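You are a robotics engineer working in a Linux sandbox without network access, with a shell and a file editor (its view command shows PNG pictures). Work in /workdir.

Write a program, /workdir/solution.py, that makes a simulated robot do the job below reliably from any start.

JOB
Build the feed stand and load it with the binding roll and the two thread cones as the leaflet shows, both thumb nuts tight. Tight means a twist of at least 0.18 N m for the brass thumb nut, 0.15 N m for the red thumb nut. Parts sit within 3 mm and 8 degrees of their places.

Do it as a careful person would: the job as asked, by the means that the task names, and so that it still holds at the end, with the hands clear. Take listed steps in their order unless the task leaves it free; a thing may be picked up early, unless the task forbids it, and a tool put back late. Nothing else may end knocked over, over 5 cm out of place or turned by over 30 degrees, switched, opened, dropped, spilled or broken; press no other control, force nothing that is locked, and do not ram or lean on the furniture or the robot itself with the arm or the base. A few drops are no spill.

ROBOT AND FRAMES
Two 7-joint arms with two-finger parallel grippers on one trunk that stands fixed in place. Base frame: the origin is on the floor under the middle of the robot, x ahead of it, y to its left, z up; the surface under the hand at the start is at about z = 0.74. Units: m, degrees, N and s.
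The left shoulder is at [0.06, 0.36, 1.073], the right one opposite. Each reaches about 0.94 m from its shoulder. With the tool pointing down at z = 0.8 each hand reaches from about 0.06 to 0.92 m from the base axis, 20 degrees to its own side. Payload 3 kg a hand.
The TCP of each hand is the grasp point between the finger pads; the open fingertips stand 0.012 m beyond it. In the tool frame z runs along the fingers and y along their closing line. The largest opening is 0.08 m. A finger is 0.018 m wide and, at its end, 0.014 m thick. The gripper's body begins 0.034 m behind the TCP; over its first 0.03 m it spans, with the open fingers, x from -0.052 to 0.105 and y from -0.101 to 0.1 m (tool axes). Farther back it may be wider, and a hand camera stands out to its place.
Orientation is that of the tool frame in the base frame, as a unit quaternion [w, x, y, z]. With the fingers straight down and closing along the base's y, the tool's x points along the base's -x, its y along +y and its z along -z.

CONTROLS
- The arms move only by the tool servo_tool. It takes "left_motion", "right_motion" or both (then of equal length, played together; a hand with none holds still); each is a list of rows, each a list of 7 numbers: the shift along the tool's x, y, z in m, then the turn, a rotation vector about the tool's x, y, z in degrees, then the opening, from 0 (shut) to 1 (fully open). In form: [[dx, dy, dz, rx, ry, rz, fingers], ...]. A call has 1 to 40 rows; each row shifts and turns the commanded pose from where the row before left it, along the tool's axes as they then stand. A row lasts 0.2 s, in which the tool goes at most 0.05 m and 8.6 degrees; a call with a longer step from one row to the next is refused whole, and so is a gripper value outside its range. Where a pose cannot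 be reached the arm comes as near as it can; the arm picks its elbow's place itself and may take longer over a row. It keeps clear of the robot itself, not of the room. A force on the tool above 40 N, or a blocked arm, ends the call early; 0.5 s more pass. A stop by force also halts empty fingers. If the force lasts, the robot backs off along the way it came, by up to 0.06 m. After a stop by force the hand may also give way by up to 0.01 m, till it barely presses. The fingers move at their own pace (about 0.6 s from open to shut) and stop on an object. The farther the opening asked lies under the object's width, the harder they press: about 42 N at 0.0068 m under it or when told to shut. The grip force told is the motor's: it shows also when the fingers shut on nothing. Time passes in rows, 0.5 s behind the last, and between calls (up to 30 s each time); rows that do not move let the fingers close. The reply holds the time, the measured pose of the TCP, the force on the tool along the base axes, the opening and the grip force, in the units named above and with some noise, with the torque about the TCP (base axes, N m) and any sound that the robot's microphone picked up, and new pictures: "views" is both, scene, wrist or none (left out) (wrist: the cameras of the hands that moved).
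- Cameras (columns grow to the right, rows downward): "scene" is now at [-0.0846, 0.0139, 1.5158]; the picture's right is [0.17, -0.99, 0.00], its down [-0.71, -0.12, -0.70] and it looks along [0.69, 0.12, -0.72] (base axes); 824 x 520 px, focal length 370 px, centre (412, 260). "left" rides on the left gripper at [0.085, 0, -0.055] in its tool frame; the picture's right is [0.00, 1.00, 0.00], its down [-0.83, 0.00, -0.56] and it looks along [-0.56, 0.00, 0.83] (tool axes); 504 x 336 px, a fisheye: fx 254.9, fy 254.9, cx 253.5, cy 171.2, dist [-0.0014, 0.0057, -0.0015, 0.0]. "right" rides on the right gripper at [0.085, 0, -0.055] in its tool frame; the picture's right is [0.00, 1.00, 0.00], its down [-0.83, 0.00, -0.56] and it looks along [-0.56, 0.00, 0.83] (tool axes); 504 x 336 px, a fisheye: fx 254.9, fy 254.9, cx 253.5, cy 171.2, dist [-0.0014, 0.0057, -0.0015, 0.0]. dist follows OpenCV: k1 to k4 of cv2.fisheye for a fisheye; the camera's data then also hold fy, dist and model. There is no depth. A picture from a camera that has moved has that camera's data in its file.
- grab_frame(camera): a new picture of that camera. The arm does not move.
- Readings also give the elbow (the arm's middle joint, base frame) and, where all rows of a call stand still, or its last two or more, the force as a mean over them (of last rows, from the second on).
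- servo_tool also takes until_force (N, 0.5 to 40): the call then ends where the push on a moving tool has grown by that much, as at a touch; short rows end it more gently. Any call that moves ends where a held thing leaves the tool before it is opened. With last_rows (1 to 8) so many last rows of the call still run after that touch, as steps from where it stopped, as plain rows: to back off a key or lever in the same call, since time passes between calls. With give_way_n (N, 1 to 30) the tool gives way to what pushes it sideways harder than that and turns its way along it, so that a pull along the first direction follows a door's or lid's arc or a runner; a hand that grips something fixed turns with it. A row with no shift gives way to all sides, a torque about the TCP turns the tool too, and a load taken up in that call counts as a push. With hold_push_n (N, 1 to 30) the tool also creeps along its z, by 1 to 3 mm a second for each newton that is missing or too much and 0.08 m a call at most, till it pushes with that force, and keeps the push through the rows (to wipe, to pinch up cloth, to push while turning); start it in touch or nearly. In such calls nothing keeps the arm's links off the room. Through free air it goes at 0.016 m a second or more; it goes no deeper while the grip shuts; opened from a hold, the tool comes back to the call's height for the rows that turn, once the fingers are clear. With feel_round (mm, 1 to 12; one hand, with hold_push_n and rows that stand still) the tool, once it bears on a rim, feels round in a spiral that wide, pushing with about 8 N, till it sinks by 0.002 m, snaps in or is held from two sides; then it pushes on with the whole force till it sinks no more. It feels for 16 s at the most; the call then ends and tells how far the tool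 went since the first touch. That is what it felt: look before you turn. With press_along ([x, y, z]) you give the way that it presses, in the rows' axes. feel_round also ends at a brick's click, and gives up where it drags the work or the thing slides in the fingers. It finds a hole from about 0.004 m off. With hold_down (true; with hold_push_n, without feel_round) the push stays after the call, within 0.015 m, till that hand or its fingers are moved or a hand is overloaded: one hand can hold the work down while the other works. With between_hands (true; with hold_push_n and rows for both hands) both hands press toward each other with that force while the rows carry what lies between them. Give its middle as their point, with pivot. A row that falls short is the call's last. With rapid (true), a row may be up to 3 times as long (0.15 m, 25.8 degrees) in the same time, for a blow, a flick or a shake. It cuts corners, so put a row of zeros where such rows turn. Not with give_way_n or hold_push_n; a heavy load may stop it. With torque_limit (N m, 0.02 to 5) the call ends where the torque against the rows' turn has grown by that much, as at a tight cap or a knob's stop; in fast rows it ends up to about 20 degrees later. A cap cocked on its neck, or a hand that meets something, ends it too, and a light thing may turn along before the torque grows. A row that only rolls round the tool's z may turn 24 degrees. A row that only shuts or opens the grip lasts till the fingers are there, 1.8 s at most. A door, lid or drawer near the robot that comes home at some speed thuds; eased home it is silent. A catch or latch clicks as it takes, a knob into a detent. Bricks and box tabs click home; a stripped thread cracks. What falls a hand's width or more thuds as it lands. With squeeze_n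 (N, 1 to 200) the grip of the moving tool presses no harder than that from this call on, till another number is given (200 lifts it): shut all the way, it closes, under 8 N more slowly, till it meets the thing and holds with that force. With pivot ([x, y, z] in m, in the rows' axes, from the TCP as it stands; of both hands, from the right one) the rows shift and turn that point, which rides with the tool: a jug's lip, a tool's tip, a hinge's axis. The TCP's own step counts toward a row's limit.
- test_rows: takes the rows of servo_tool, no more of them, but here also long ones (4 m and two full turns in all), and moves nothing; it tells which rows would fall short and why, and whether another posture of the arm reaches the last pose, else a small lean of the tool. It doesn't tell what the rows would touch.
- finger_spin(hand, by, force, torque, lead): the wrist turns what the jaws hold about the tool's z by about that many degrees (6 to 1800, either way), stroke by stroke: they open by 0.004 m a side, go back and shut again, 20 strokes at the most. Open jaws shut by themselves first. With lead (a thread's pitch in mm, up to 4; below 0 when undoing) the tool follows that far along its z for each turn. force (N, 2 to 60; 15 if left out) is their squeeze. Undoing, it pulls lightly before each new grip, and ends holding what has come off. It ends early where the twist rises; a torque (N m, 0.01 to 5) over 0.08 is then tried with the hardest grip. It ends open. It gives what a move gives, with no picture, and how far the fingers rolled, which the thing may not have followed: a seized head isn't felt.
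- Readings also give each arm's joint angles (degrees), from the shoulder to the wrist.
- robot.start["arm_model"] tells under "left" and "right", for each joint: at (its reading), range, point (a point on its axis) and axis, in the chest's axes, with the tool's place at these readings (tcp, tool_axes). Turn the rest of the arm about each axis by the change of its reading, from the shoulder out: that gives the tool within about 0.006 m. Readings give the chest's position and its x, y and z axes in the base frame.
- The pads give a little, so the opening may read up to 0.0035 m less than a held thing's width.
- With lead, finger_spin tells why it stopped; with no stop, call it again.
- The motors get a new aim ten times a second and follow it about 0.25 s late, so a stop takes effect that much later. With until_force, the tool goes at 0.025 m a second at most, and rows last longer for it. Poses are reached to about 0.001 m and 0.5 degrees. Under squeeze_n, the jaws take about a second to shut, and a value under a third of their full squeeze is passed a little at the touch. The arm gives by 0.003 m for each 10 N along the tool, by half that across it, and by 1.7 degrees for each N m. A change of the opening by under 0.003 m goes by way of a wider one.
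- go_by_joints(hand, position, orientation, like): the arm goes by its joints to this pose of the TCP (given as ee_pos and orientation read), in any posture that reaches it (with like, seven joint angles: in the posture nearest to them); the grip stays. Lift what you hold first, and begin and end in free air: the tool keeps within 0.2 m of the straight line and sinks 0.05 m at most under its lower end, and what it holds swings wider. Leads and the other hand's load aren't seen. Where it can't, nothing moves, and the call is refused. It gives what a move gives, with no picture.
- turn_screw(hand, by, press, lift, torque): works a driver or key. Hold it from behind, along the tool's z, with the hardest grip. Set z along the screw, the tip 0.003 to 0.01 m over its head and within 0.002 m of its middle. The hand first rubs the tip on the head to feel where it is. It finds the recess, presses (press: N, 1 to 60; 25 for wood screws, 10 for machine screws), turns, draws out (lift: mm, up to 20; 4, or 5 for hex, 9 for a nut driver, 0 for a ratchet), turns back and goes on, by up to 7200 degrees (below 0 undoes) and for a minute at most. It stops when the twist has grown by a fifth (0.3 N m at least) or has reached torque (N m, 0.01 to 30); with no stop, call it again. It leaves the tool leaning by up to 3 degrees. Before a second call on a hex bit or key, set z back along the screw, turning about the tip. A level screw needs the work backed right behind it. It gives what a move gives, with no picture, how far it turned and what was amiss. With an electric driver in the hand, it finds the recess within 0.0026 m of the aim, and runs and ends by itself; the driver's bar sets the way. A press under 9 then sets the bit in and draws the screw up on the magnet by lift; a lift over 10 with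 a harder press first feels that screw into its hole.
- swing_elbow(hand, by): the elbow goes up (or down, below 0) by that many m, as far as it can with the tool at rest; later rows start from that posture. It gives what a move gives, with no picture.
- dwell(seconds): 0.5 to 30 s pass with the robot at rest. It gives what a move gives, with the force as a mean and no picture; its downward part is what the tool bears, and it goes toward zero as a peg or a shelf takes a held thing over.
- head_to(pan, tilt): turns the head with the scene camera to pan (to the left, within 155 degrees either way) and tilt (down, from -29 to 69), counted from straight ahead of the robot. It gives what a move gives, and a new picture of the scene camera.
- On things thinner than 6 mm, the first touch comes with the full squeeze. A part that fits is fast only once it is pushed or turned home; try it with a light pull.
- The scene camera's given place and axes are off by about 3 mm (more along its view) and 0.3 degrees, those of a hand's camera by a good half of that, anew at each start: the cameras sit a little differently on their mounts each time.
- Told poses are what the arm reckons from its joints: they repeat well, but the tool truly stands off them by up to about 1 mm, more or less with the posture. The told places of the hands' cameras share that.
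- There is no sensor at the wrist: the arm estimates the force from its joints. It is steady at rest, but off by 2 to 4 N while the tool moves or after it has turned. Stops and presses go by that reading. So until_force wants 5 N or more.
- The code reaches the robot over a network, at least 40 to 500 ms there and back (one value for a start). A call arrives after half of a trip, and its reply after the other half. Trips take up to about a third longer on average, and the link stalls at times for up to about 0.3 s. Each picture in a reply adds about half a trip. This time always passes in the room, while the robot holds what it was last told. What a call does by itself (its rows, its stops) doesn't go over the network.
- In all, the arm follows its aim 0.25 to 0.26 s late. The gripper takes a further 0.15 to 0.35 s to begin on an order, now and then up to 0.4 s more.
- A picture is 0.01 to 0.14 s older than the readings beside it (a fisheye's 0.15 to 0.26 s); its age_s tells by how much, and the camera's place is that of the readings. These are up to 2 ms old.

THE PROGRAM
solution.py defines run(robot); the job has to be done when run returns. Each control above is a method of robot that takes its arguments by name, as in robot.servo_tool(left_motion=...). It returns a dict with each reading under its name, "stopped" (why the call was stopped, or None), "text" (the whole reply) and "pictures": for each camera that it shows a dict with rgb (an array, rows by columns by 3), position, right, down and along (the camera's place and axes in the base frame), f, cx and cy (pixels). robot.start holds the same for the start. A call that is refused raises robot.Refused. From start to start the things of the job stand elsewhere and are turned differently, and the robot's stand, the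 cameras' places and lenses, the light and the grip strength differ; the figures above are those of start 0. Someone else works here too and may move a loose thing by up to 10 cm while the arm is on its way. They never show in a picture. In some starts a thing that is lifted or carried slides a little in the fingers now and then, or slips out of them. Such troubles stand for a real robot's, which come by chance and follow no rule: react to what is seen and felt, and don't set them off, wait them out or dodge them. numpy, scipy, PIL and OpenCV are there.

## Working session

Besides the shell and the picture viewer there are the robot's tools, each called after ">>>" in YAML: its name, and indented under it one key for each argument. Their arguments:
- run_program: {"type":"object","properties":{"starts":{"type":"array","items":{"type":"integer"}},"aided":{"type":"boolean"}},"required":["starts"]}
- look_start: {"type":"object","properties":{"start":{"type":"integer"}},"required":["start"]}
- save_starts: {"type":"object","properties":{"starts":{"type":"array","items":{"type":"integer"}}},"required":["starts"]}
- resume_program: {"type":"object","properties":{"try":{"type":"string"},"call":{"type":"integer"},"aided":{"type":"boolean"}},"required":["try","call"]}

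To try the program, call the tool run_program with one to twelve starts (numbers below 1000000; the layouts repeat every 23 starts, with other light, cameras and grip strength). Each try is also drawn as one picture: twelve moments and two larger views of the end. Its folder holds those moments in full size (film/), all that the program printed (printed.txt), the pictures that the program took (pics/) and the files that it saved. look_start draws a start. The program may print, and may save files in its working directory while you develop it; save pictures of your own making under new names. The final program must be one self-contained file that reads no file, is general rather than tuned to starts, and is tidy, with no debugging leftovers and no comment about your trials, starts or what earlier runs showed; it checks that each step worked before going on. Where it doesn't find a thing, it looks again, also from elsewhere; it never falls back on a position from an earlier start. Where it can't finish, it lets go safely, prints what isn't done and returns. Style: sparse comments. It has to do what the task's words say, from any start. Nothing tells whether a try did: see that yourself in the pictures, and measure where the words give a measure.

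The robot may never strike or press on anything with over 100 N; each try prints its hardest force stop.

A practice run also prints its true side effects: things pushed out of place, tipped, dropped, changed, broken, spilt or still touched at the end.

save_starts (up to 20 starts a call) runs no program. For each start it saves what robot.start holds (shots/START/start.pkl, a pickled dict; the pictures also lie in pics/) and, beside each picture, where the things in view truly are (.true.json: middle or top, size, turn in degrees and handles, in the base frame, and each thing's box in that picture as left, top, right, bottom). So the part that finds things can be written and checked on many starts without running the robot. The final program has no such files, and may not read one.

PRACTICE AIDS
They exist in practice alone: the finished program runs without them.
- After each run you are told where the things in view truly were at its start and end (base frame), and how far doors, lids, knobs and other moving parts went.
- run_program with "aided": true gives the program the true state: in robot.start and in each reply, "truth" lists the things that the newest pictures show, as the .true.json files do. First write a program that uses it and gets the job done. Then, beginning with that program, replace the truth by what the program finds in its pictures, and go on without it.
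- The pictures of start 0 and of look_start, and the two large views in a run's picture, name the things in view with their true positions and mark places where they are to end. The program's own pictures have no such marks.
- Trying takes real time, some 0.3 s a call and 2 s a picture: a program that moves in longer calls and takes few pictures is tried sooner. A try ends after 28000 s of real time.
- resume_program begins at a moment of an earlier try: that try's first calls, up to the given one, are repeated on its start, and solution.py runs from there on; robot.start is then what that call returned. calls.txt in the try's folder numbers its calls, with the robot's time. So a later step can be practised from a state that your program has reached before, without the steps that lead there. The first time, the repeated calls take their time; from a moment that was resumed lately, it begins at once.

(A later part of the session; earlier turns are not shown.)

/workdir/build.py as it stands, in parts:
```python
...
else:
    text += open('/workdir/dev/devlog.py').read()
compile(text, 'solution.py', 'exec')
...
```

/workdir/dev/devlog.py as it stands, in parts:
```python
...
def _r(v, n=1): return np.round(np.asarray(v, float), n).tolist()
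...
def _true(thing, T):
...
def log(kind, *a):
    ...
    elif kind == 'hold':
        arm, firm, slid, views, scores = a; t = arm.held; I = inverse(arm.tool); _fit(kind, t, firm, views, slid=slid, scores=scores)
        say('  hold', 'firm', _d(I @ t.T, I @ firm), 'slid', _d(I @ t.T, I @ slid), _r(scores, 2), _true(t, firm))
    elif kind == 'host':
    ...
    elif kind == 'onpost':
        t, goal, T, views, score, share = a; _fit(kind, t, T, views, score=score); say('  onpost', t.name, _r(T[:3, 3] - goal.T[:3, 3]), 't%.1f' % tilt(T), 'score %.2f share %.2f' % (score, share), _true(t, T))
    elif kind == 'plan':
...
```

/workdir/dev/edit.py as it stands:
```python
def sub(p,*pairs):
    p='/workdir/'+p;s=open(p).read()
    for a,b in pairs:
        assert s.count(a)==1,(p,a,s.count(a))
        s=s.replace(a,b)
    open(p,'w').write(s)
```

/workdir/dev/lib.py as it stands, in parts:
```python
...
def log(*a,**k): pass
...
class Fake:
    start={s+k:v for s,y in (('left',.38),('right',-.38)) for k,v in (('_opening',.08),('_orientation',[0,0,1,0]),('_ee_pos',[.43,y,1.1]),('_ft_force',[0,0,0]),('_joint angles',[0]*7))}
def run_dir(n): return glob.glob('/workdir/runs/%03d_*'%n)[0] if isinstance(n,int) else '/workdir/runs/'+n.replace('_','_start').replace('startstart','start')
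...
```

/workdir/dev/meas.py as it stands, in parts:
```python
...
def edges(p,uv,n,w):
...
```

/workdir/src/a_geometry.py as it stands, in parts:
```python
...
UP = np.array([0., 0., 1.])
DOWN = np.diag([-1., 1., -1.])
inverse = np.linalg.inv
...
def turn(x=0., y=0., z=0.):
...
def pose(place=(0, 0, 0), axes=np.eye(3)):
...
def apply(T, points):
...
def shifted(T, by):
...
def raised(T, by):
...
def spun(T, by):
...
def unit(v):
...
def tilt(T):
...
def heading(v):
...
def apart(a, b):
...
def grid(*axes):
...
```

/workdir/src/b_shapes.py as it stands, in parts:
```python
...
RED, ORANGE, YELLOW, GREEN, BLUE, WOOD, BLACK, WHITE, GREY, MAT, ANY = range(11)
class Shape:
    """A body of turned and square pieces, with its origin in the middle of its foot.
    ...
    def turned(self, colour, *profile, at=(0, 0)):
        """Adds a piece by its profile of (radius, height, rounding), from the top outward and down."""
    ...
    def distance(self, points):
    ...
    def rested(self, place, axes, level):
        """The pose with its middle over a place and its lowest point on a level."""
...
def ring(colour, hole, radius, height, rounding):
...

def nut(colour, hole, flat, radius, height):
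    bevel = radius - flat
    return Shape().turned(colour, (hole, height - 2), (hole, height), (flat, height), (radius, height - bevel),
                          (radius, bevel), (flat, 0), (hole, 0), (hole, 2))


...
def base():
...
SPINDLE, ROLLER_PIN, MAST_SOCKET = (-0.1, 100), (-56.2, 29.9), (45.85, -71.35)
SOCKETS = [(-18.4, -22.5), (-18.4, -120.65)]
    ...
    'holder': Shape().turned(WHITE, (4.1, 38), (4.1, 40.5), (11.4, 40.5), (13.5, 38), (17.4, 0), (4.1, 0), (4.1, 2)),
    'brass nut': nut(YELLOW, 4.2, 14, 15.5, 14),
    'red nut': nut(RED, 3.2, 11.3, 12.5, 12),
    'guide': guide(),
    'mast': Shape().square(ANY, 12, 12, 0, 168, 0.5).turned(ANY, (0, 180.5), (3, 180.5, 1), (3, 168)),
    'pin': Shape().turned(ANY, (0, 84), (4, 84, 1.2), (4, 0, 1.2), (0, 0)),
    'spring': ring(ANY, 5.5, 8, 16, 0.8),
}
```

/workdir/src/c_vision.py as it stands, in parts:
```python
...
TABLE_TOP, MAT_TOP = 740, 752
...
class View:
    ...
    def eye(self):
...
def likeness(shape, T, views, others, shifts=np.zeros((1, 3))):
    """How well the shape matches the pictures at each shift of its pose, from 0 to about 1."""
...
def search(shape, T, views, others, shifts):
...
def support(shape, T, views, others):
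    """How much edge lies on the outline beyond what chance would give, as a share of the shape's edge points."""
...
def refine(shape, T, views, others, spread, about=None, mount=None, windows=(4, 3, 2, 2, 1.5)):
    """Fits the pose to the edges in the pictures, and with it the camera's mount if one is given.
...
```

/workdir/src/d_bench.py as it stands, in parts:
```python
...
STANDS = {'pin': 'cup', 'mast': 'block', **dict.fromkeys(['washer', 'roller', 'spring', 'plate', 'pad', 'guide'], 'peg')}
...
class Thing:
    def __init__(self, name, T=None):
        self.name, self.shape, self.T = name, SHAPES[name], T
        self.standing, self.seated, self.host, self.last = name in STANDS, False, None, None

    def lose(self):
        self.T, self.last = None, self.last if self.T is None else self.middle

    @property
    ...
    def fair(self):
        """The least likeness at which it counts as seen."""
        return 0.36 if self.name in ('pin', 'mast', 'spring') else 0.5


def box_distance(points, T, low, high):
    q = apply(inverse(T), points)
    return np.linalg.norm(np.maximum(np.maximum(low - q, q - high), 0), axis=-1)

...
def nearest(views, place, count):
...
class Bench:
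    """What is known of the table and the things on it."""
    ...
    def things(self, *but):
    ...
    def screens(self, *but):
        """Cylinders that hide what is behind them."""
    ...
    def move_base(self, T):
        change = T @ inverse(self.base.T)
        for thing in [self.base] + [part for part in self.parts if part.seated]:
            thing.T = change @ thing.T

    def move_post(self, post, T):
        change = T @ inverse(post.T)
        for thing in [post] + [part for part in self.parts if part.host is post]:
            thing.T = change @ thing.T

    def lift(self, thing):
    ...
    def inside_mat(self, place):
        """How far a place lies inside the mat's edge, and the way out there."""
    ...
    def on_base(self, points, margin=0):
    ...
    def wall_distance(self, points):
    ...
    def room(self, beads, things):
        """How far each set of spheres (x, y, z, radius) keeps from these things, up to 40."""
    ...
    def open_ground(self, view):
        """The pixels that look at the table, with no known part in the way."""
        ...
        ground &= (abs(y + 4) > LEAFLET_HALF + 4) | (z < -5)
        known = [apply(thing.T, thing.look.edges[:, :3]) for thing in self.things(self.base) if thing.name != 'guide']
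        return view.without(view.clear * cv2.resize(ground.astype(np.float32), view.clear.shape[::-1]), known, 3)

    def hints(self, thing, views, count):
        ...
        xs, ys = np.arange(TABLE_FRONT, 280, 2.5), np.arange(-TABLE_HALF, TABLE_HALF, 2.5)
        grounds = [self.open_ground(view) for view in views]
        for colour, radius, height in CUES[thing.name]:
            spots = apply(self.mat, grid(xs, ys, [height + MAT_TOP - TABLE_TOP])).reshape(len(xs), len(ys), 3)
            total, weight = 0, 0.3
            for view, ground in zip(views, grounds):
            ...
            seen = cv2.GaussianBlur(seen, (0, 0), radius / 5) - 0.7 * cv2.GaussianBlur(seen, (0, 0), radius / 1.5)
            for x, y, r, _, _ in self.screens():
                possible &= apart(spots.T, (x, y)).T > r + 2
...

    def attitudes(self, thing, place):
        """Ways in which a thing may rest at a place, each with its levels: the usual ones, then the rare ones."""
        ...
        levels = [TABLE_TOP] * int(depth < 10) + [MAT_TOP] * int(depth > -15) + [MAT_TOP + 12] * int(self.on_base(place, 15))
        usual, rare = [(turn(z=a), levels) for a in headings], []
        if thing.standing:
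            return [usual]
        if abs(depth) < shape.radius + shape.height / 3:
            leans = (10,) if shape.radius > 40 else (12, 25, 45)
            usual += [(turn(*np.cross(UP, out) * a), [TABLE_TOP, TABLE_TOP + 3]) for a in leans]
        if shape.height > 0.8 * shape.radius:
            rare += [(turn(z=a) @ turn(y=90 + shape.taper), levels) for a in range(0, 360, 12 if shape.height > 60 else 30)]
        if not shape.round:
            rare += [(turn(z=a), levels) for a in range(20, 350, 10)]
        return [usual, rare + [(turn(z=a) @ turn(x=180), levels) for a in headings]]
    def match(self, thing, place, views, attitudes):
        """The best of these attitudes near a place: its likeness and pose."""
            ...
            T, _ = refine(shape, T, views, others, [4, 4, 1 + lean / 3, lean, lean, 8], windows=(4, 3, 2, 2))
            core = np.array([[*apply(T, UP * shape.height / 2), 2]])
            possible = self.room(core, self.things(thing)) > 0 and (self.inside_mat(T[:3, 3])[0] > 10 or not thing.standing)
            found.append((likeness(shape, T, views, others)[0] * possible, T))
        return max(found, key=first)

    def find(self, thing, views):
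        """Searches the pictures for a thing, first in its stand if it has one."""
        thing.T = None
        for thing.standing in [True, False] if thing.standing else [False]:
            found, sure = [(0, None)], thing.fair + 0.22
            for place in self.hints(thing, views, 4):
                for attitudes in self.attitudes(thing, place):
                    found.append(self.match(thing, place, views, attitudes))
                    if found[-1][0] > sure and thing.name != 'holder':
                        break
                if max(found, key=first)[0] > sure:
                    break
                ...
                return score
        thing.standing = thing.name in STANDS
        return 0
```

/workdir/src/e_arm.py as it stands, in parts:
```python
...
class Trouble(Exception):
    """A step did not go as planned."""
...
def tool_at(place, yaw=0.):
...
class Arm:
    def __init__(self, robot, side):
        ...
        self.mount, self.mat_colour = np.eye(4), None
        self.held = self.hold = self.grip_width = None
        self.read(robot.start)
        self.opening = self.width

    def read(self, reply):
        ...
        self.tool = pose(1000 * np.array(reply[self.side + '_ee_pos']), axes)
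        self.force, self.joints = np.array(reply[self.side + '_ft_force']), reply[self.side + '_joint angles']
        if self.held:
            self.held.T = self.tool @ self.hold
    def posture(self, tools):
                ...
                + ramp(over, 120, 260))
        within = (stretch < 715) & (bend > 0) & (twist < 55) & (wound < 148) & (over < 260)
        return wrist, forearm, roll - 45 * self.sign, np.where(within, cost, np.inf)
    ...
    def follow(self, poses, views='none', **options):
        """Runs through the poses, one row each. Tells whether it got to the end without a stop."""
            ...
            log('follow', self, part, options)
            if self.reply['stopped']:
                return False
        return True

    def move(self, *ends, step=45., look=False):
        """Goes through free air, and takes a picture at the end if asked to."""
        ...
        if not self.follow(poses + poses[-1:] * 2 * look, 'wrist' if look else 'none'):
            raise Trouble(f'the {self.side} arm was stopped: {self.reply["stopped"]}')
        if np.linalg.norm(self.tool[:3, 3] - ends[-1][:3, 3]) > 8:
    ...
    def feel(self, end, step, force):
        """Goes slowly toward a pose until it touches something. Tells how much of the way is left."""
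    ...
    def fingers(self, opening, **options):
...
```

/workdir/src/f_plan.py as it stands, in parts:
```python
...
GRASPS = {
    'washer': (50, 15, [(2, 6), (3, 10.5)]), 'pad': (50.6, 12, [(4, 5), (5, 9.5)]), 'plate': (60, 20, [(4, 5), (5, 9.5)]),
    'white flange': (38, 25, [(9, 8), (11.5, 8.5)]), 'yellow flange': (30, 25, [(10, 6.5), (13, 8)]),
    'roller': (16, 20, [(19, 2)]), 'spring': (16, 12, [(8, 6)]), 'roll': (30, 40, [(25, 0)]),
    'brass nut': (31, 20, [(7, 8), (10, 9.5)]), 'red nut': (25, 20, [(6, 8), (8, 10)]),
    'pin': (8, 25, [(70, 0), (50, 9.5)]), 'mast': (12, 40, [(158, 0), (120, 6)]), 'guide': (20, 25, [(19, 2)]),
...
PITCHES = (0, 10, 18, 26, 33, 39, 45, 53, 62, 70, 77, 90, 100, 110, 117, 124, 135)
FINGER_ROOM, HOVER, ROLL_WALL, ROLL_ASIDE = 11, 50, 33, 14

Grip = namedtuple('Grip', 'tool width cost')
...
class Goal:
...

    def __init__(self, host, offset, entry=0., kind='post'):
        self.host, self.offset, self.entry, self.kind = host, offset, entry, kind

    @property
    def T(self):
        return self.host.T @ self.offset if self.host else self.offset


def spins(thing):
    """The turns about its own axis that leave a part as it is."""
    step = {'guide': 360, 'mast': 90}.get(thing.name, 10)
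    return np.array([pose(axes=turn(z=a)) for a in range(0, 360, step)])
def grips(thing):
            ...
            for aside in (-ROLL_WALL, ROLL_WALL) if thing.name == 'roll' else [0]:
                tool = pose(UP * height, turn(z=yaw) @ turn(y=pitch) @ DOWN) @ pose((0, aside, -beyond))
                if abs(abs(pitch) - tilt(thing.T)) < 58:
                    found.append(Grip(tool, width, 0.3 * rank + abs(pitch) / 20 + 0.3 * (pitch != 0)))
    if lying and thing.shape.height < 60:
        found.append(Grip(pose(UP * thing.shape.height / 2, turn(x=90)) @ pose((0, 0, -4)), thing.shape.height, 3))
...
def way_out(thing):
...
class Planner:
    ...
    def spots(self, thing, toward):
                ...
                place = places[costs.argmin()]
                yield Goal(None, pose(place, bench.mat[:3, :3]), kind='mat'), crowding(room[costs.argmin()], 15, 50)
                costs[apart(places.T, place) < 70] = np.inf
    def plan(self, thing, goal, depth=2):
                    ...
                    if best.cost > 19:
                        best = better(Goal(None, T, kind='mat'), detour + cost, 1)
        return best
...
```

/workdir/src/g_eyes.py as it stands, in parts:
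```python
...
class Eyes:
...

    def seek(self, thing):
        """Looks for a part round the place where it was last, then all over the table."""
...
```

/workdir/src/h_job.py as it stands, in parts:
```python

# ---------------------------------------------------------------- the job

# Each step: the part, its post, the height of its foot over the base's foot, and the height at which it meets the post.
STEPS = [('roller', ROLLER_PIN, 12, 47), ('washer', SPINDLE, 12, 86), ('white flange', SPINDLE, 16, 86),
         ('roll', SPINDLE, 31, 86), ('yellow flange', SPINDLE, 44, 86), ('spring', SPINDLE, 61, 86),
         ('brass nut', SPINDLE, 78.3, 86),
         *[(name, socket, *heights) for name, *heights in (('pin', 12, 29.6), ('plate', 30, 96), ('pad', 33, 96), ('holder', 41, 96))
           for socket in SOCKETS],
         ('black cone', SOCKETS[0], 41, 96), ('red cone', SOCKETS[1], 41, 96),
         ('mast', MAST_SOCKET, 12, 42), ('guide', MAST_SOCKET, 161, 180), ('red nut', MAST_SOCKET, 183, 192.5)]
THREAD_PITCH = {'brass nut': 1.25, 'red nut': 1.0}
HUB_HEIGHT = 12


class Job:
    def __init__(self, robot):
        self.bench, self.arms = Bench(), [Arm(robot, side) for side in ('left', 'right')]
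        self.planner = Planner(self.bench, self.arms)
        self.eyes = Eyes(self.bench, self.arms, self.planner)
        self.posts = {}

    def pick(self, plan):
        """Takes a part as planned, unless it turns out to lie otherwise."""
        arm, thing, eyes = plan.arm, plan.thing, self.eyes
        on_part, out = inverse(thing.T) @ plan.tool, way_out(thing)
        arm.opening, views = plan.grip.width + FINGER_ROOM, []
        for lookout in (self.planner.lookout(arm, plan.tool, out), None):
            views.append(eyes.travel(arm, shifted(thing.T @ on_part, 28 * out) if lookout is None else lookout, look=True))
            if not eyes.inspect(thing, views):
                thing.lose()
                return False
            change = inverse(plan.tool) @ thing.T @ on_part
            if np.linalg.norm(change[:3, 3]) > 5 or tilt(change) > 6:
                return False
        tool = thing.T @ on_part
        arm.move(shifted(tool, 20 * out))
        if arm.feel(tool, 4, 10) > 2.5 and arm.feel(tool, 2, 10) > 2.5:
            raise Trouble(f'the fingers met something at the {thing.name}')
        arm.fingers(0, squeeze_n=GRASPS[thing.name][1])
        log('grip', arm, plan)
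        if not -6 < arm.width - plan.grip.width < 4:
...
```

```bash
cd /workdir/dev; python - <<'E'
from edit import sub
sub('src/b_shapes.py',
("""def nut(colour, hole, flat, radius, height):
    bevel = radius - flat
    return Shape().turned(colour, (hole, height - 2), (hole, height), (flat, height), (radius, height - bevel),
                          (radius, bevel), (flat, 0), (hole, 0), (hole, 2))
""","""def nut(colour, hole, radius, height):
    return Shape().turned(colour, (hole, height - 3), (hole, height - 1), (hole + 1, height), (radius - 0.9, height),
                          (radius, height - 1.9), (radius, 1.9), (radius - 0.9, 0), (hole + 1, 0), (hole, 1), (hole, 3))
"""),
("nut(YELLOW, 4.2, 14, 15.5, 14)","nut(YELLOW, 4.25, 15.25, 14)"),("nut(RED, 3.2, 11.3, 12.5, 12)","nut(RED, 3.2, 12.4, 12)"),
("(4, 84, 1.2), (4, 0, 1.2)","(4.05, 84, 1), (4.05, 0, 1)"),("ring(ANY, 5.5, 8, 16, 0.8)","ring(ANY, 5.7, 7.65, 16.1, 1.9)"))
sub('src/d_bench.py',
("""        self.standing, self.seated, self.host, self.last = name in STANDS, False, None, None

    def lose(self):
        self.T, self.last = None, self.last if self.T is None else self.middle
""","""        self.standing, self.seated, self.goal, self.last = name in STANDS, False, None, None

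    def lose(self):
        self.T, self.last = None, self.last if self.T is None else self.middle
        self.seated, self.goal = False, None
"""),
("""        return 0.36 if self.name in ('pin', 'mast', 'spring') else 0.5
""","""        return 0.36 if self.name in ('pin', 'mast', 'spring') else 0.5

    @property
    def sure(self):
        return self.fair + 0.22
"""),
("""        for thing in [self.base] + [part for part in self.parts if part.seated]:
            thing.T = change @ thing.T

    def move_post(self, post, T):
        change = T @ inverse(post.T)
        for thing in [post] + [part for part in self.parts if part.host is post]:
            thing.T = change @ thing.T
""","""        for thing in [self.base] + [part for part in self.parts if part.goal]:
            thing.T = change @ thing.T

    def stack(self, post):
        return [post] + [part for part in self.parts if part.goal and part.goal.host is post]

    def move_post(self, post, T):
        change = T @ inverse(post.T)
        for thing in self.stack(post):
            thing.T = change @ thing.T
"""),
("""for thing in self.things(self.base) if thing.name != 'guide']""","""for thing in self.things(self.base, *self.stands) if thing.name != 'guide']"""),
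("""        grounds = [self.open_ground(view) for view in views]
""","""        grounds = [self.open_ground(view) for view in views]
        if thing.last is not None:
            yield thing.last
"""),
("for x, y, r, _, _ in self.screens():","for x, y, r, _, _ in self.screens(*self.stands):"),
("""        usual, rare = [(turn(z=a), levels) for a in headings], []
        if thing.standing:
            return [usual]
""","""        usual, rare = [(turn(z=a), levels) for a in headings], []
        if thing.standing:
            return [usual]
        columns = self.screens(thing)
        gaps = apart(columns.T, place) - columns[:, 2]
        levels += sorted(columns[(gaps < 10) & (columns[:, 2] > 7), 4] + 1.5)[-1:]
        if min(gaps, default=np.inf) < shape.radius + shape.height / 2 or self.on_base(place, shape.radius):
            rare += [(turn(z=a) @ turn(y=lean), levels[:2]) for a in range(0, 360, 45)
                     for lean in [12, 25, 45] + [78] * int(shape.height > shape.radius)]
"""),
("""            core = np.array([[*apply(T, UP * shape.height / 2), 2]])
            possible = self.room(core, self.things(thing)) > 0 and (self.inside_mat(T[:3, 3])[0] > 10 or not thing.standing)
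            found.append((likeness(shape, T, views, others)[0] * possible, T))
        return max(found, key=first)
""","""            found.append((likeness(shape, T, views, others)[0] * self.possible(thing, T), T))
        return max(found, key=first)

    def possible(self, thing, T):
        others, middle = self.things(thing, *self.stands), apply(T, UP * thing.shape.height / 2)
        return (self.room(np.array([[*middle, 2]]), others) > 0 and self.wall_distance(middle) > thing.shape.radius / 3
                and thing.shape.distance(apply(inverse(T), [other.middle for other in others])).min() > 2
                and (self.inside_mat(T[:3, 3])[0] > 10 or not thing.standing))
"""),
("""            found, sure = [(0, None)], thing.fair + 0.22
""","""            found = [(0, None)]
"""),
("if found[-1][0] > sure and thing.name != 'holder':","if found[-1][0] > thing.sure and thing.name != 'holder':"),
("if max(found, key=first)[0] > sure:","if max(found, key=first)[0] > thing.sure:"),
("""        thing.T = None
        for thing.standing in [True, False] if thing.standing else [False]:
""","""        thing.T, standing = None, thing.standing
        for thing.standing in [True, False] if standing else [False]:
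"""),
("""        thing.standing = thing.name in STANDS
        return 0""","""        thing.standing = standing
        return 0"""))
sub('src/e_arm.py',
("""        self.held = self.hold = self.grip_width = None
""","""        self.held = self.hold = self.grip_width = None
        self.bumps = []
"""),
("""        within = (stretch""","""        for bump in self.bumps:
            alike = (tools[:, :3, :3] * bump[:3, :3]).sum((1, 2)) > 2.75
            cost += 4 * (alike & (np.linalg.norm(tools[:, :3, 3] - bump[:3, 3], axis=1) < 70))
        within = (stretch"""),
("""            if self.reply['stopped']:
                return False
""","""            if self.held and ('left the tool' in str(self.reply['stopped']) or self.width < self.grip_width - 7):
                thing, self.held = self.held, None
                thing.lose()
                raise Trouble(f'the {thing.name} slipped out of the fingers')
            if self.reply['stopped']:
                return False
"""),
("""            raise Trouble(f'the {self.side} arm was stopped""","""            self.bumps.append(self.tool)
            raise Trouble(f'the {self.side} arm was stopped"""))
sub('src/f_plan.py',
("""        self.host, self.offset, self.entry, self.kind = host, offset, entry, kind

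    @property
    def T(self):
        return self.host.T @ self.offset if self.host else self.offset
""","""        self.host, self.offset, self.entry, self.kind = host, offset, entry, kind

    @property
    def T(self):
        return self.host.T @ self.offset if self.host else self.offset

    @property
    def seat(self):
        return raised(self.T, -HUB_HEIGHT * (self.kind == 'hub'))
"""),
("FINGER_ROOM, HOVER, ROLL_WALL, ROLL_ASIDE = 11, 50, 33, 14","FINGER_ROOM, HOVER, ROLL_WALL, ROLL_ASIDE, HUB_HEIGHT = 11, 50, 33, 14, 12"),
("""                tool = pose(UP * height, turn(z=yaw) @ turn(y=pitch) @ DOWN) @ pose((0, aside, -beyond))
                if abs(abs(pitch) - tilt(thing.T)) < 58:
                    found.append(Grip(tool, width, 0.3 * rank + abs(pitch) / 20 + 0.3 * (pitch != 0)))
""","""                lean = np.radians(abs(abs(pitch) - tilt(thing.T)))
                if lean < 1:
                    least = 12 - (width / 2 - 1.8 - 9 * np.sin(lean)) / np.cos(lean) if lying else 0
                    tool = pose(UP * height, turn(z=yaw) @ turn(y=pitch) @ DOWN) @ pose((0, aside, -max(beyond, least)))
                    found.append(Grip(tool, width, 0.3 * rank + abs(pitch) / 20 + 0.3 * (pitch != 0)))
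"""))
E
sed -i 's/^def log/def log/' lib.py; cat t10.py t10s.py t19.py
```

```text
from lib import *
import time
out={}
for k in map(int,sys.argv[1:]):
    d,V=calibrated(k);b=Bench();b.base.T=d['base'];b.mat=pose([715.5,59.5+d['off'],740])
    views=V['left'][:5]+V['right'][:5]
    for t in b.parts:
        t0=time.time();f=b.find(t,views)
        out.setdefault(t.name,[]).append((k,f,true_err(d,t.name,t.T) if f else (999,0),tilt(t.T) if f else 0,t.standing,time.time()-t0))
    pickle.dump((b.base.T,b.mat,[(t.T,t.standing) for t in b.parts]),open('/workdir/dev/found%d.pkl'%k,'wb'))
pickle.dump(out,open('/tmp/det%s.pkl'%sys.argv[1],'wb'))
import pickle,glob,numpy as np
O={}
for f in glob.glob('/tmp/det*.pkl'):
    for n,l in pickle.load(open(f,'rb')).items(): O.setdefault(n,[]).extend(l)
for n,L in O.items():
    bad=['%d:%.2f e%d t%d/%d'%(k,f,e[0],t,e[1]) for k,f,e,t,st,_ in L if e[0]>4.5 or abs(t-e[1])>5]
    b=[x[1] for x in L]
    print('%-13s %.2f..%.2f med %.2f st %d %.1fs'%(n,min(b),max(b),np.median(b),sum(x[4] for x in L),np.mean([x[5] for x in L])),bad)
from lib import *
import time
class Fake:
    start={s+k:v for s,y in (('left',.38),('right',-.38)) for k,v in (('_opening',.08),('_orientation',[0,0,1,0]),('_ee_pos',[.43,y,1.1]),('_ft_force',[0,0,0]))}
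def goals(b):
    on=lambda at,z,e,kind='post': Goal(b.base,pose((*at,z)),e-z,kind)
    yield 'roller',on(ROLLER_PIN,12,47)
    yield 'washer',on(SPINDLE,12,86)
    yield 'white flange',on(SPINDLE,16,86)
    yield 'roll',on(SPINDLE,31,86,'hub')
    yield 'yellow flange',on(SPINDLE,44,86)
    yield 'spring',on(SPINDLE,61,86)
    yield 'brass nut',on(SPINDLE,78.3,78.3,'thread')
    for s in SOCKETS: yield 'pin',on(s,12,29.6)
    for n,z in (('plate',30),('pad',33),('holder',41)):
        for s in SOCKETS: yield n,on(s,z,96)
    yield 'black cone',on(SOCKETS[0],41,96)
    yield 'red cone',on(SOCKETS[1],41,96)
    yield 'mast',on(MAST_SOCKET,12,42)
    yield 'guide',on(MAST_SOCKET,161,180)
    yield 'red nut',on(MAST_SOCKET,183,183,'thread')
for k in map(int,sys.argv[1:]):
    b=bench_of(k);arms=[Arm(Fake,s) for s in ('left','right')];P=Planner(b,arms);t0=time.time();out=[]
    for name,goal in goals(b):
        for it in range(8):
            cands=[t for t in b.parts if t.name==name and not t.seated]
            plan=P.next_move(cands,goal)
            if not plan.arm:
                pickle.dump((b,goal),open('/tmp/stuck%d.pkl'%k,'wb'))
                out.append('**%s NONE**'%name);t=cands[0];t.T=goal.T;t.seated=True;t.standing=False;break
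            t=plan.thing;c,turns,h=P.placing(plan.arm,t,plan.grip.tool,plan.grip.width,plan.goal)
            pitch=angle(plan.grip.tool[:3,2],-UP)
            if plan.cost>2.5 or plan.goal is not goal or len(sys.argv)==2: out.append('%s:%s%s c%.1f p%d h%d'%(t.name,plan.arm.side[0],'' if plan.goal is goal else '>'+plan.goal.kind+str(plan.goal.T[:2,3].round().astype(int).tolist()),plan.cost,pitch,h))
            if t.standing: b.stands.append(Thing(STANDS[t.name],t.T));t.standing=False
            t.T=plan.goal.T@turns
            if plan.goal is goal:
                t.seated=True
                if name=='roll': t.T=raised(goal.T,-12)
                break
    print(k,'%ds'%(time.time()-t0),' | '.join(out),flush=True)
```

```bash
cd /workdir/runs; for s in 5 6 16; do grep -h "stroke 34\|grip w .*(30.0)" 022_start$s/log.txt | cut -c1-120; grep -h "stroke 11" 022_start$s/log.txt | tail -5| cut -c1-120;  done; ls 022_start5; grep -i "nut\|turn" 022_start5/*.txt | grep -v "^022_start5/log\|^022_start5/calls" | head
```

```text
  77   224   grip w 29.2 (30.0) F [0.2, -0.6, 0.5] 25.7
  97   272   grip w 28.0 (30.0) F [0.8, 0.8, 1.5] 26.1
 198   514     stroke 34 w 31.6 F [0.7, -1.2, 1.9] M [0.33, -0.08, 0.27] z 844.0 26.2
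 203   525     stroke 34 w 31.6 F [-0.1, -2.0, 1.3] M [0.41, -0.06, 0.21] z 844.0 26.5
 171   447     stroke 11 w 30.8 F [-2.9, -2.0, 7.6] M [0.29, -0.27, 0.0] z 844.4 10.7
 176   461     stroke 11 w 30.8 F [-0.8, -8.7, 5.8] M [0.54, -0.17, 0.04] z 843.7 10.3
 182   475     stroke 11 w 32.0 F [-3.5, -4.3, 5.1] M [0.41, -0.21, 0.13] z 843.8 11.3
 187   487     stroke 11 w 32.0 F [-3.5, -4.3, 6.5] M [0.6, -0.25, -0.02] z 844.6 12.2
 192   499     stroke 11 w 31.6 F [-2.0, -3.9, 8.6] M [0.4, -0.1, -0.07] z 844.3 11.5
  77   208   grip w 29.2 (30.0) F [0.0, -1.0, 0.7] 37.6
  97   256   grip w 29.4 (30.0) F [1.1, -0.8, 0.1] 22.3
 199   488     stroke 34 w 31.1 F [0.3, 3.6, -0.8] M [-0.15, -0.24, 0.32] z 843.4 34.1
 204   498     stroke 34 w 30.8 F [-0.4, -0.5, -1.1] M [-0.21, 0.2, 0.29] z 844.0 33.6
 172   426     stroke 11 w 30.8 F [-1.5, 1.2, -2.2] M [0.02, 0.45, -0.05] z 843.4 11.0
 177   438     stroke 11 w 30.8 F [1.2, -3.5, -2.0] M [0.06, 0.65, 0.09] z 843.7 12.1
 183   452     stroke 11 w 31.1 F [2.8, -0.5, -2.3] M [-0.36, 0.34, 0.11] z 843.4 11.7
 188   463     stroke 11 w 31.1 F [-0.8, -4.7, -1.9] M [-0.16, 0.51, -0.01] z 843.1 8.3
 193   475     stroke 11 w 31.3 F [0.9, 0.4, -2.7] M [-0.29, 0.59, -0.08] z 843.2 9.6
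  77   195   grip w 29.0 (30.0) F [0.7, 0.0, -0.2] 23.7
  97   241   grip w 29.3 (30.0) F [-0.3, -0.3, 0.6] 23.1
 198   459     stroke 34 w 30.8 F [-5.1, -4.2, 1.3] M [0.26, -0.28, 0.19] z 845.0 22.0
 203   468     stroke 34 w 30.8 F [-5.8, -3.8, 1.1] M [0.31, -0.26, 0.39] z 844.6 23.0
 171   398     stroke 11 w 30.8 F [-3.3, -9.8, -0.8] M [0.86, -0.6, -0.1] z 845.3 11.4
 176   410     stroke 11 w 30.8 F [-4.2, -7.2, -0.1] M [0.62, -0.56, 0.1] z 845.0 11.4
 182   423     stroke 11 w 31.0 F [-6.0, -8.3, 0.6] M [0.47, -0.38, -0.23] z 845.1 10.6
 187   435     stroke 11 w 31.1 F [-6.4, -10.5, 0.1] M [0.44, -0.51, -0.25] z 844.6 10.0
 192   446     stroke 11 w 31.7 F [-8.7, -8.9, 1.2] M [0.82, -0.78, -0.03] z 844.7 10.8
calls.txt
film
film.png
log.txt
pics
printed.txt
rec.pkl
solution.py
022_start5/printed.txt:Stopped: the holder could not be fitted. Not fitted: holder, black cone, red cone, mast, guide, red nut.
```

```bash
cd /workdir/dev; python - <<'E'
from edit import sub
import re
s=open('/workdir/src/g_eyes.py').read()
s=s[:s.index("    def seek(self")]+'''    def seek(self, thing, goal=None):
        """Looks for a part on its post and round the place where it was last, then all over the table."""
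        rounds = [[(arm, T) for T in self.overview(arm, again)] for again in (0, 1) for arm in self.arms]
        if thing.last is not None:
            arm = min(self.arms, key=lambda arm: apart(arm.shoulder, thing.last))
            out = unit((thing.last - arm.shoulder) * [1, 1, 0])
            over = arm.shoulder + out * min(apart(arm.shoulder, thing.last) - 30, 740) - 80 * UP
            rounds.insert(0, [(arm, tool_at(over, heading(out) + arm.sign * yaw)) for yaw in (70, -20, -130)])
        views, before = [], None
        for stops in rounds:
            views += [self.travel(arm, T, look=True) for arm, T in stops]
            if goal and self.on_post(thing, goal, nearest(views, goal.T[:3, 3], 3), goal.entry + 14):
                return
            score = self.bench.find(thing, views)
            log('found', thing, score)
            if score > thing.sure or (score and before is not None and apart(before, thing.middle) < 6):
                return
            before = thing.middle if score else None
        if thing.T is None:
            raise Trouble(f'the {thing.name} is not to be found')

    def inspect(self, thing, views):
        """Measures a part that should be where it was. Tells whether it is."""
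        bench, shape, line = self.bench, thing.look, np.arange(-4., 5)
        others, starts = bench.screens(thing), [thing.T]
        if thing.last is not None and not thing.goal:
            starts += [bench.match(thing, thing.middle, views, ways)[1] for ways in bench.attitudes(thing, thing.middle)]
        fits = []
        for T in starts:
            uneven = tilt(T) > 3 or thing.goal or abs(bench.inside_mat(thing.middle)[0]) < shape.radius + 3
            lean = 4 if uneven else 1 if thing.name in ('pin', 'mast') else 0.4
            _, T = search(shape, T, views, others, grid(line, line, [0]))
            T, _ = refine(shape, T, views, others, [2, 2, 1 + lean / 4, lean, lean, 3])
            fits.append((support(shape, T, views, others) - 0.02 * bool(fits), T))
        _, T = max(fits, key=first)
        score = likeness(shape, T, views, others)[0]
        log('inspect', thing, T, views, score, fits[0][0])
        if score > thing.fair:
            thing.T = T
        return score > thing.fair

    def inspect_hold(self, arm, view):
        """Measures how a part sits in the fingers. Tells by how much it has moved."""
        thing, tool, views = arm.held, arm.tool, [view]
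        shape, others = thing.shape, self.bench.screens(thing)
        firm, _ = refine(shape, thing.T, views, others, [0.6, 0.3, 0.6, 0.3, 0.7, 0.3], tool, windows=(3, 2, 1.5, 1.5))
        shifts, fits = grid(np.arange(-6., 7), [0], np.arange(-6., 14)) @ tool[:3, :3].T, []
        for a in (0, -3, 3, -6, 6, -10, 10, -15, 15, -21, 21, -28, 28):
            _, T = search(shape, tool @ pose(axes=turn(y=a)) @ arm.hold, views, others, shifts)
            T, _ = refine(shape, T, views, others, [1.5, 0.4, 2, 0.5, 3, 0.5], tool, windows=(4, 3, 2, 1.5))
            fits.append((support(shape, T, views, others), T))
        steady = support(shape, firm, views, others)
        best, slid = max(fits, key=first)
        T = slid if best > 1.8 * max(steady, 0) + 0.04 else firm
        log('hold', arm, firm, slid, views, [steady, best], T is slid)
        moved = np.linalg.norm(apply(T, shape.edges[:, :3]) - apply(thing.T, shape.edges[:, :3]), axis=1).max()
        thing.T, arm.hold = T, inverse(tool) @ T
        return moved

    def inspect_host(self, goal, views):
        """Measures the base, and the lean of the pin or mast that a part is to go on."""
        bench, host = self.bench, goal.host
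        T, share = refine(bench.base.shape, bench.base.T, views, bench.screens(bench.base), [1.5, 1.5, 0.8, 0.1, 0.1, 0.3],
                          pose(goal.T[:3, 3]), windows=(6, 4, 3, 2, 1.5))
        log('host', bench.base, T, views, share)
        if share < 0.3:
            raise Trouble('the base is not where it was')
        bench.move_base(T)
        if host is not bench.base:
            T, share = refine(host.shape, host.T, views, bench.screens(host), [0.15, 0.15, 0.3, 0.8, 0.8, 1],
                              raised(host.T, 10), windows=(6, 4, 3, 2, 1.5))
            log('host', host, T, views, share)
            if share > 0.3:
                bench.move_post(host, T)
            elif share < 0.2 and bench.stack(host) == [host]:
                host.lose()
                raise Trouble(f'the {host.name} is not in its socket')

    def on_post(self, thing, goal, views, highest):
        """Looks for a part on its post, up to so high over its seat. Tells whether it is there."""
        shape, others, seat = thing.shape, self.bench.screens(thing), goal.seat
        line, fits = np.arange(-1.5, 1.6, 0.75), []
        for spin in [np.eye(4)] if shape.round else spins(thing):
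            _, T = max((search(shape, seat @ pose(UP * h) @ spin, views, others, grid(line, line, line))
                        for h in np.arange(0, highest + 1, 3)), key=first)
            T = seat @ pose(UP * (T[2, 3] - seat[2, 3])) @ spin
            T, share = refine(shape, T, views, others, [0.5, 0.5, 2, 0.8, 0.8, 2])
            fits.append((likeness(shape, T, views, others)[0], share, T))
        score, share, T = max(fits, key=first)
        log('onpost', thing, goal, T, views, score, share)
        if score < thing.fair or share < 0.2:
            return False
        thing.T, thing.goal, thing.standing = T, goal, False
        thing.seated = abs(goal.height(thing)) < 2.5 and goal.kind != 'thread'
        return True
'''
open('/workdir/src/g_eyes.py','w').write(s)
sub('src/f_plan.py',("""    def __init__(self, host, offset, entry=0., kind='post'):
        self.host, self.offset, self.entry, self.kind = host, offset, entry, kind
""","""    def __init__(self, host, offset, entry=0., kind='mat', step=None):
        self.host, self.offset, self.entry, self.kind, self.step = host, offset, entry, kind, step
"""),("""(self.kind == 'hub'))
""","""(self.kind == 'hub'))

    def height(self, thing):
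        return thing.T[2, 3] - self.seat[2, 3]
"""),(", kind='mat'), crowding","), crowding"),("Goal(None, T, kind='mat')","Goal(None, T)"))
open('/workdir/src/h_job.py','w').write('''
# ---------------------------------------------------------------- the job

# Each step: the part, its post, the height of its foot over the base's foot, and the height at which it meets the post.
Step = namedtuple('Step', 'name post foot entry')
STEPS = [Step(*step) for step in [
    ('roller', ROLLER_PIN, 12, 47), ('washer', SPINDLE, 12, 86), ('white flange', SPINDLE, 16, 86),
    ('roll', SPINDLE, 31, 86), ('yellow flange', SPINDLE, 44, 86), ('spring', SPINDLE, 61, 86),
    ('brass nut', SPINDLE, 78.3, 86),
    *[(name, socket, *heights) for name, *heights in (('pin', 12, 29.6), ('plate', 30, 96), ('pad', 33, 96), ('holder', 41, 96))
      for socket in SOCKETS],
    ('black cone', SOCKETS[0], 41, 96), ('red cone', SOCKETS[1], 41, 96),
    ('mast', MAST_SOCKET, 12, 42), ('guide', MAST_SOCKET, 161, 180), ('red nut', MAST_SOCKET, 183, 192.5)]]
THREADS = {'brass nut': (1.25, 0.18), 'red nut': (1.0, 0.15)}  # pitch, and the least twist in N m
TRIES = 5


class Job:
    def __init__(self, robot):
        self.bench, self.arms = Bench(), [Arm(robot, side) for side in ('left', 'right')]
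        self.planner = Planner(self.bench, self.arms)
        self.eyes = Eyes(self.bench, self.arms, self.planner)

    def pick(self, plan):
        """Takes a part as planned, unless it turns out to lie otherwise."""
        arm, thing, eyes = plan.arm, plan.thing, self.eyes
        on_part, out = inverse(thing.T) @ plan.tool, way_out(thing)
        arm.opening, views = plan.grip.width + FINGER_ROOM, []
        for lookout in (self.planner.lookout(arm, plan.tool, out), None):
            views.append(eyes.travel(arm, shifted(thing.T @ on_part, 28 * out) if lookout is None else lookout, look=True))
            if not eyes.inspect(thing, views):
                thing.lose()
                return False
            change = inverse(plan.tool) @ thing.T @ on_part
            if np.linalg.norm(change[:3, 3]) > 5 or tilt(change) > 6:
                return False
        tool = thing.T @ on_part
        arm.move(shifted(tool, 20 * out))
        if arm.feel(tool, 4, 10) > 2.5 and arm.feel(tool, 2, 10) > 2.5:
            arm.bumps.append(arm.tool)
            raise Trouble(f'the fingers met something at the {thing.name}')
        arm.fingers(0, squeeze_n=GRASPS[thing.name][1])
        log('grip', arm, plan)
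        if not -6 < arm.width - plan.grip.width < 4:
            thing.lose()
            raise Trouble(f'the fingers missed the {thing.name}')
        rise = max(45, thing.goal.entry - thing.goal.height(thing) + 25 if thing.goal else 0)
        self.bench.lift(thing)
        arm.held, arm.grip_width, thing.goal = thing, plan.grip.width, None
        arm.hold = shifted(inverse(on_part), (inverse(arm.tool) @ tool)[:3, 3] * [1, 0, 1])
        arm.move(shifted(arm.tool, rise * out), step=12)
        return True

    def lower(self, arm, goal):
        """Brings the held part onto its goal, down to where it can be let go."""
        thing, misses = arm.held, 0
        for _ in range(7):
            cost, spin, release = self.planner.placing(arm, thing, inverse(arm.hold), arm.grip_width, goal)
            if cost == np.inf or misses > 2:
                break

            def at(height, nudge=0):
                aside = turn(z=nudge) @ [0.7 * (misses + 1) * bool(nudge), 0, height]
                return goal.T @ pose(aside) @ spin @ inverse(arm.hold)

            view = self.eyes.travel(arm, at(goal.entry + HOVER), look=True)
            moved = self.eyes.inspect_hold(arm, view)
            if goal.host:
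                self.eyes.inspect_host(goal, [view])
            if moved > 3:
                continue
            for nudge in ([0], [0, 90, 180, 270, 360], [45, 135, 225, 315])[misses]:
                arm.move(at(goal.entry + 6, nudge))
                log('aim', arm, goal)
                if goal.kind in ('mat', 'thread'):
                    left = arm.feel(at(goal.entry - 2, nudge), 1.2, 6)
                    log('touch', arm, left)
                    if left < 4.5 or goal.kind == 'mat':
                        return spin
                    continue
                left = arm.feel(at(goal.entry - 6, nudge), 1.2, 7)
                log('entry', arm, left)
                if left < 2:
                    arm.feel(at(release + 4), 5, 9)
                    left = arm.feel(at(release - (release == 0)), 1.5, 8)
                    log('down', arm, left)
                    return spin
            misses += 1
        raise Trouble(f'the {thing.name} would not go to its place')

    def let_go(self, arm):
        arm.held = None
        arm.fingers(arm.grip_width + FINGER_ROOM)

    def put(self, arm, goal):
        thing = arm.held
        spin = self.lower(arm, goal)
        if goal.kind == 'thread':
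            return self.screw(arm, goal)
        self.let_go(arm)
        clear = max(goal.T[2, 3] + goal.entry + 25 - thing.T[2, 3], 0) + 20
        thing.T = goal.T @ spin
        try:
            arm.move(raised(arm.tool, 20), step=10)
            view = arm.move(raised(arm.tool, clear), look=True)
            if goal.kind == 'hub':
                view = self.centre_roll(arm, goal, spin[:3, 3])
            if not (self.eyes.on_post(thing, goal, [view], 0) and thing.seated if goal.host else self.eyes.inspect(thing, [view])):
                raise Trouble(f'the {thing.name} does not sit in its place')
        except Trouble:
            thing.lose()
            raise

    def centre_roll(self, arm, goal, aside):
        """Pushes the roll with two fingers till it drops over the hub."""
        arm.opening = 60
        self.eyes.travel(arm, raised(goal.T @ pusher(aside, 72), 60))
        arm.move(goal.T @ pusher(aside, 72), step=15)
        arm.feel(goal.T @ pusher(aside, 52), 3, 9)
        left = arm.feel(goal.T @ pusher(aside, 45), 1.2, 8)
        log('push', arm, left)
        return arm.move(goal.T @ pusher(aside, 54), raised(goal.T @ pusher(aside, 54), 85), step=25, look=True)

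    def stroke(self, arm, start, squeeze, rate, count, stages=1):
        """Grips, turns clockwise, lets go and winds back. The fingers slip once the nut holds. Tells the most twist felt."""
        arm.move(start)
        arm.fingers(0, squeeze_n=squeeze)
        gripped, axis, moments = arm.width > arm.grip_width - 6, arm.tool, []
        for stage in range(stages):
            poses = [spun(axis, rate * (stage * count + k)) for k in range(1, count + 1)]
            arm.follow(poses + poses[-1:] * 3 * (stages > 1))
            moments.append(arm.moment[2])
        log('stroke', arm, squeeze)
        self.let_go(arm)
        twist, turned = max(moments) - arm.moment[2], rate * count * stages
        log('twist', _r(np.subtract(moments, arm.moment[2]), 2), arm.moment) if stages > 1 else None
        arm.follow([spun(axis, a) for a in np.linspace(turned, 0, int(turned / 20) + 2)[1:]])
        if not gripped:
            raise Trouble('the nut has left its post')
        return twist

    def screw(self, arm, goal):
        """Runs the nut down with a light grip till it sinks no more, then tightens it with a firm one."""
        nut, axes, reach = arm.held, arm.tool[:3, :3], arm.hold[2, 3]
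        (pitch, tight), height, arm.held = THREADS[nut.name], min(goal.height(nut) + 1, goal.entry), None

        def at(height):
            return pose(goal.T[:3, 3] + goal.T[:3, 2] * (height + reach), axes)

        try:
            for _ in range(9):
                for k in range(3):
                    self.stroke(arm, at(max(height - (k + 0.5) * pitch * 2 / 3, 0)), 11, 20, 12)
                view = arm.move(at(height + 25), look=True)
                self.eyes.inspect_host(goal, [view])
                if not self.eyes.on_post(nut, goal, [view], goal.entry + 3):
                    raise Trouble(f'the {nut.name} is not on its post')
                before, height = height, goal.height(nut)
                if before - height < 0.6 * pitch and height < 2:
                    break
            else:
                raise Trouble(f'the {nut.name} does not go down')
            twists = [self.stroke(arm, at(height), 34, 5, 3, 5) for _ in range(2)]
            log('twists', twists)
            if not self.eyes.on_post(nut, goal, [arm.move(at(height + 45), look=True)], 3):
                raise Trouble(f'the {nut.name} is not on its post')
        except Trouble:
            nut.lose()
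            raise
        nut.seated = True

    def screw_on(self, nut, goal):
        """Goes on with a nut that is already on its thread."""
        grip = grips(nut)[0]
        _, spin, arm = min(((*self.planner.placing(arm, nut, grip.tool, grip.width, goal)[:2], arm) for arm in self.arms), key=first)
        if spin is None:
            raise Trouble(f'the {nut.name} is out of reach')
        arm.opening, arm.grip_width, arm.hold = grip.width + FINGER_ROOM, grip.width, inverse(grip.tool)
        self.eyes.travel(arm, raised(goal.T @ spin @ grip.tool, goal.height(nut) + 25))
        arm.held = nut
        self.screw(arm, goal)

    def set_down(self, arm):
        """Puts the held part on a free place of the mat, upright if that can be done."""
        thing = arm.held
        arm.follow(arm.line(arm.tool, raised(arm.tool, 40), 15))
        for spot, _ in self.planner.spots(thing, arm.tool[:3, 3]):
            with suppress(Trouble):
                self.put(arm, spot)
            if not arm.held:
                return
        for spot, _ in self.planner.spots(thing, arm.tool[:3, 3]):
            with suppress(Trouble):
                end = thing.shape.rested(spot.T[:3, 3], thing.T[:3, :3], MAT_TOP) @ inverse(arm.hold)
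                self.eyes.travel(arm, raised(end, 30))
                arm.feel(raised(end, -10), 2, 6)
                thing.lose()
                return self.let_go(arm)

    def recover(self):
        """Frees the hands after a step has gone wrong."""
        for arm in self.arms:
            if arm.held:
                self.set_down(arm)
            if not arm.held and apart(arm.tool[:3, 3], arm.rest[:3, 3]) > 20:
                arm.fingers(min(max(arm.opening, arm.width + FINGER_ROOM), 80))
                arm.follow(arm.line(arm.tool, raised(arm.tool, max(30, 900 - arm.tool[2, 3])), 15))

    def undone(self):
        done = [part.goal.step for part in self.bench.parts if part.seated]
        return [step for step in STEPS if step not in done]

    def goal(self, step):
        kind = 'hub' if step.name == 'roll' else 'thread' if step.name in THREADS else 'post'
        for part in self.bench.parts:
            if part.seated and part.name in ('pin', 'mast') and part.goal.step.post == step.post:
                return Goal(part, pose(UP * (step.foot - part.goal.step.foot)), step.entry - step.foot, kind, step)
        return Goal(self.bench.base, pose((*step.post, step.foot)), step.entry - step.foot, kind, step)

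    def advance(self, step):
        """Makes the next move toward a step of the leaflet."""
        goal, parts = self.goal(step), self.bench.parts
        for part in parts:
            if part.T is None and (part.name == step.name or part.last is not None):
                taken = any(other.goal and other.goal.step == step for other in parts)
                self.eyes.seek(part, goal if part.name == step.name and not taken else None)
        if step not in self.undone():
            return
        things = [part for part in parts if part.name == step.name and not part.seated]
        things = [part for part in things if part.goal] or things
        if goal.kind == 'thread' and things[0].goal and goal.height(things[0]) < goal.entry - 2:
            return self.screw_on(things[0], goal)
        plan = self.planner.next_move(things, goal)
        log('plan', step.name, plan, goal)
        if not plan.arm:
            things[0].lose()
            raise Trouble(f'there is no way to take the {step.name}')
        if self.pick(plan):
            self.put(plan.arm, plan.goal)

    def build(self):
        tries = dict.fromkeys(STEPS, 0)
        try:
            self.eyes.survey()
            while steps := self.undone():
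                tries[steps[0]] += 1
                if tries[steps[0]] > TRIES or any(arm.held for arm in self.arms):
                    raise Trouble(f'the {steps[0].name} could not be fitted')
                try:
                    self.advance(steps[0])
                except Trouble as trouble:
                    print(f'Trying again: {trouble}.')
                    log('trouble', self)
                    with suppress(Trouble):
                        self.recover()
            print('The feed stand is built and loaded, and both thumb nuts are tight.')
        except Trouble as trouble:
            print(f'Stopped: {trouble}. Not fitted: {", ".join(step.name for step in self.undone())}.')
        for arm in self.arms:
            with suppress(Trouble):
                arm.move(raised(arm.tool, max(0, 1020 - arm.tool[2, 3])), arm.rest)


def run(robot):
    Job(robot).build()
''')
sub('src/e_arm.py',("""        self.force, self.joints = np.array(reply[self.side + '_ft_force']), reply[self.side + '_joint angles']
""","""        self.force, self.moment, self.joints = (np.array(reply[self.side + name]) for name in ('_ft_force', '_moment', '_joint angles'))
"""))
sub('dev/devlog.py',("""        arm, firm, slid, views, scores = a;""","""        arm, firm, slid, views, scores, took = a;"""),("""_r(scores, 2), _true(t, firm))""","""_r(scores, 2), 'SLID' * took, _true(t, firm))"""),
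("_r(T[:3, 3] - goal.T[:3, 3]), 't%.1f'","_r(T[:3, 3] - goal.seat[:3, 3]), 't%.1f'"))
sub('dev/lib.py',("('_joint angles',[0]*7)","('_joint angles',[0]*7),('_moment',[0]*3)"))
s=open('t19.py').read()
s=s[:s.index('class Fake')]+s[s.index('def goals'):]
s=s.replace("c,turns,h=","c,turns,h=").replace("on(SPINDLE,78.3,78.3,'thread')","on(SPINDLE,78.3,86,'thread')").replace("on(MAST_SOCKET,183,183,'thread')","on(MAST_SOCKET,183,192.5,'thread')")
open('t19.py','w').write(s)
E
cd /workdir; python build.py; cd dev; rm -f /tmp/det*.pkl; time (OMP_NUM_THREADS=1 python t10.py $(seq 0 11) & OMP_NUM_THREADS=1 python t10.py $(seq 12 22); wait); python t10s.py
```

```text
1738 lines
yellow flange 0.83..0.89 med 0.87 st 0 0.4s []
white flange  0.79..0.89 med 0.85 st 0 0.5s []
roll          0.90..0.96 med 0.93 st 0 0.4s []
red cone      0.79..1.02 med 0.97 st 0 2.0s []
pad           0.91..1.02 med 0.97 st 46 0.3s []
washer        1.07..1.12 med 1.11 st 23 0.3s []
plate         0.69..0.74 med 0.72 st 46 0.6s []
mast          0.75..0.87 med 0.82 st 23 0.5s []
black cone    0.82..0.96 med 0.93 st 0 0.7s []
roller        0.81..0.88 med 0.85 st 23 0.3s []
guide         0.85..0.95 med 0.90 st 23 0.7s ['10:0.86 e4 t0/0']
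holder        0.68..0.98 med 0.79 st 0 1.3s ['15:0.72 e5 t95/96', '19:0.83 e2 t5/0', '5:0.73 e0 t6/0']
brass nut     0.83..1.01 med 0.94 st 0 0.5s ['17:0.83 e-1 t12/0', '19:0.83 e-1 t38/0', '2:1.01 e-1 t49/0', '3:0.92 e-1 t40/0']
red nut       0.79..1.06 med 0.99 st 0 0.5s ['15:1.00 e-1 t21/0', '19:0.93 e-1 t10/0', '21:0.95 e-1 t7/0', '22:0.98 e-1 t5/0', '5:1.02 e-1 t39/0', '6:1.03 e-1 t39/0', '9:0.79 e-1 t16/0']
pin           0.82..0.91 med 0.88 st 46 0.4s []
spring        0.56..0.81 med 0.66 st 23 0.5s []
real	2m46.953s
user	5m8.709s
sys	0m1.446s
```

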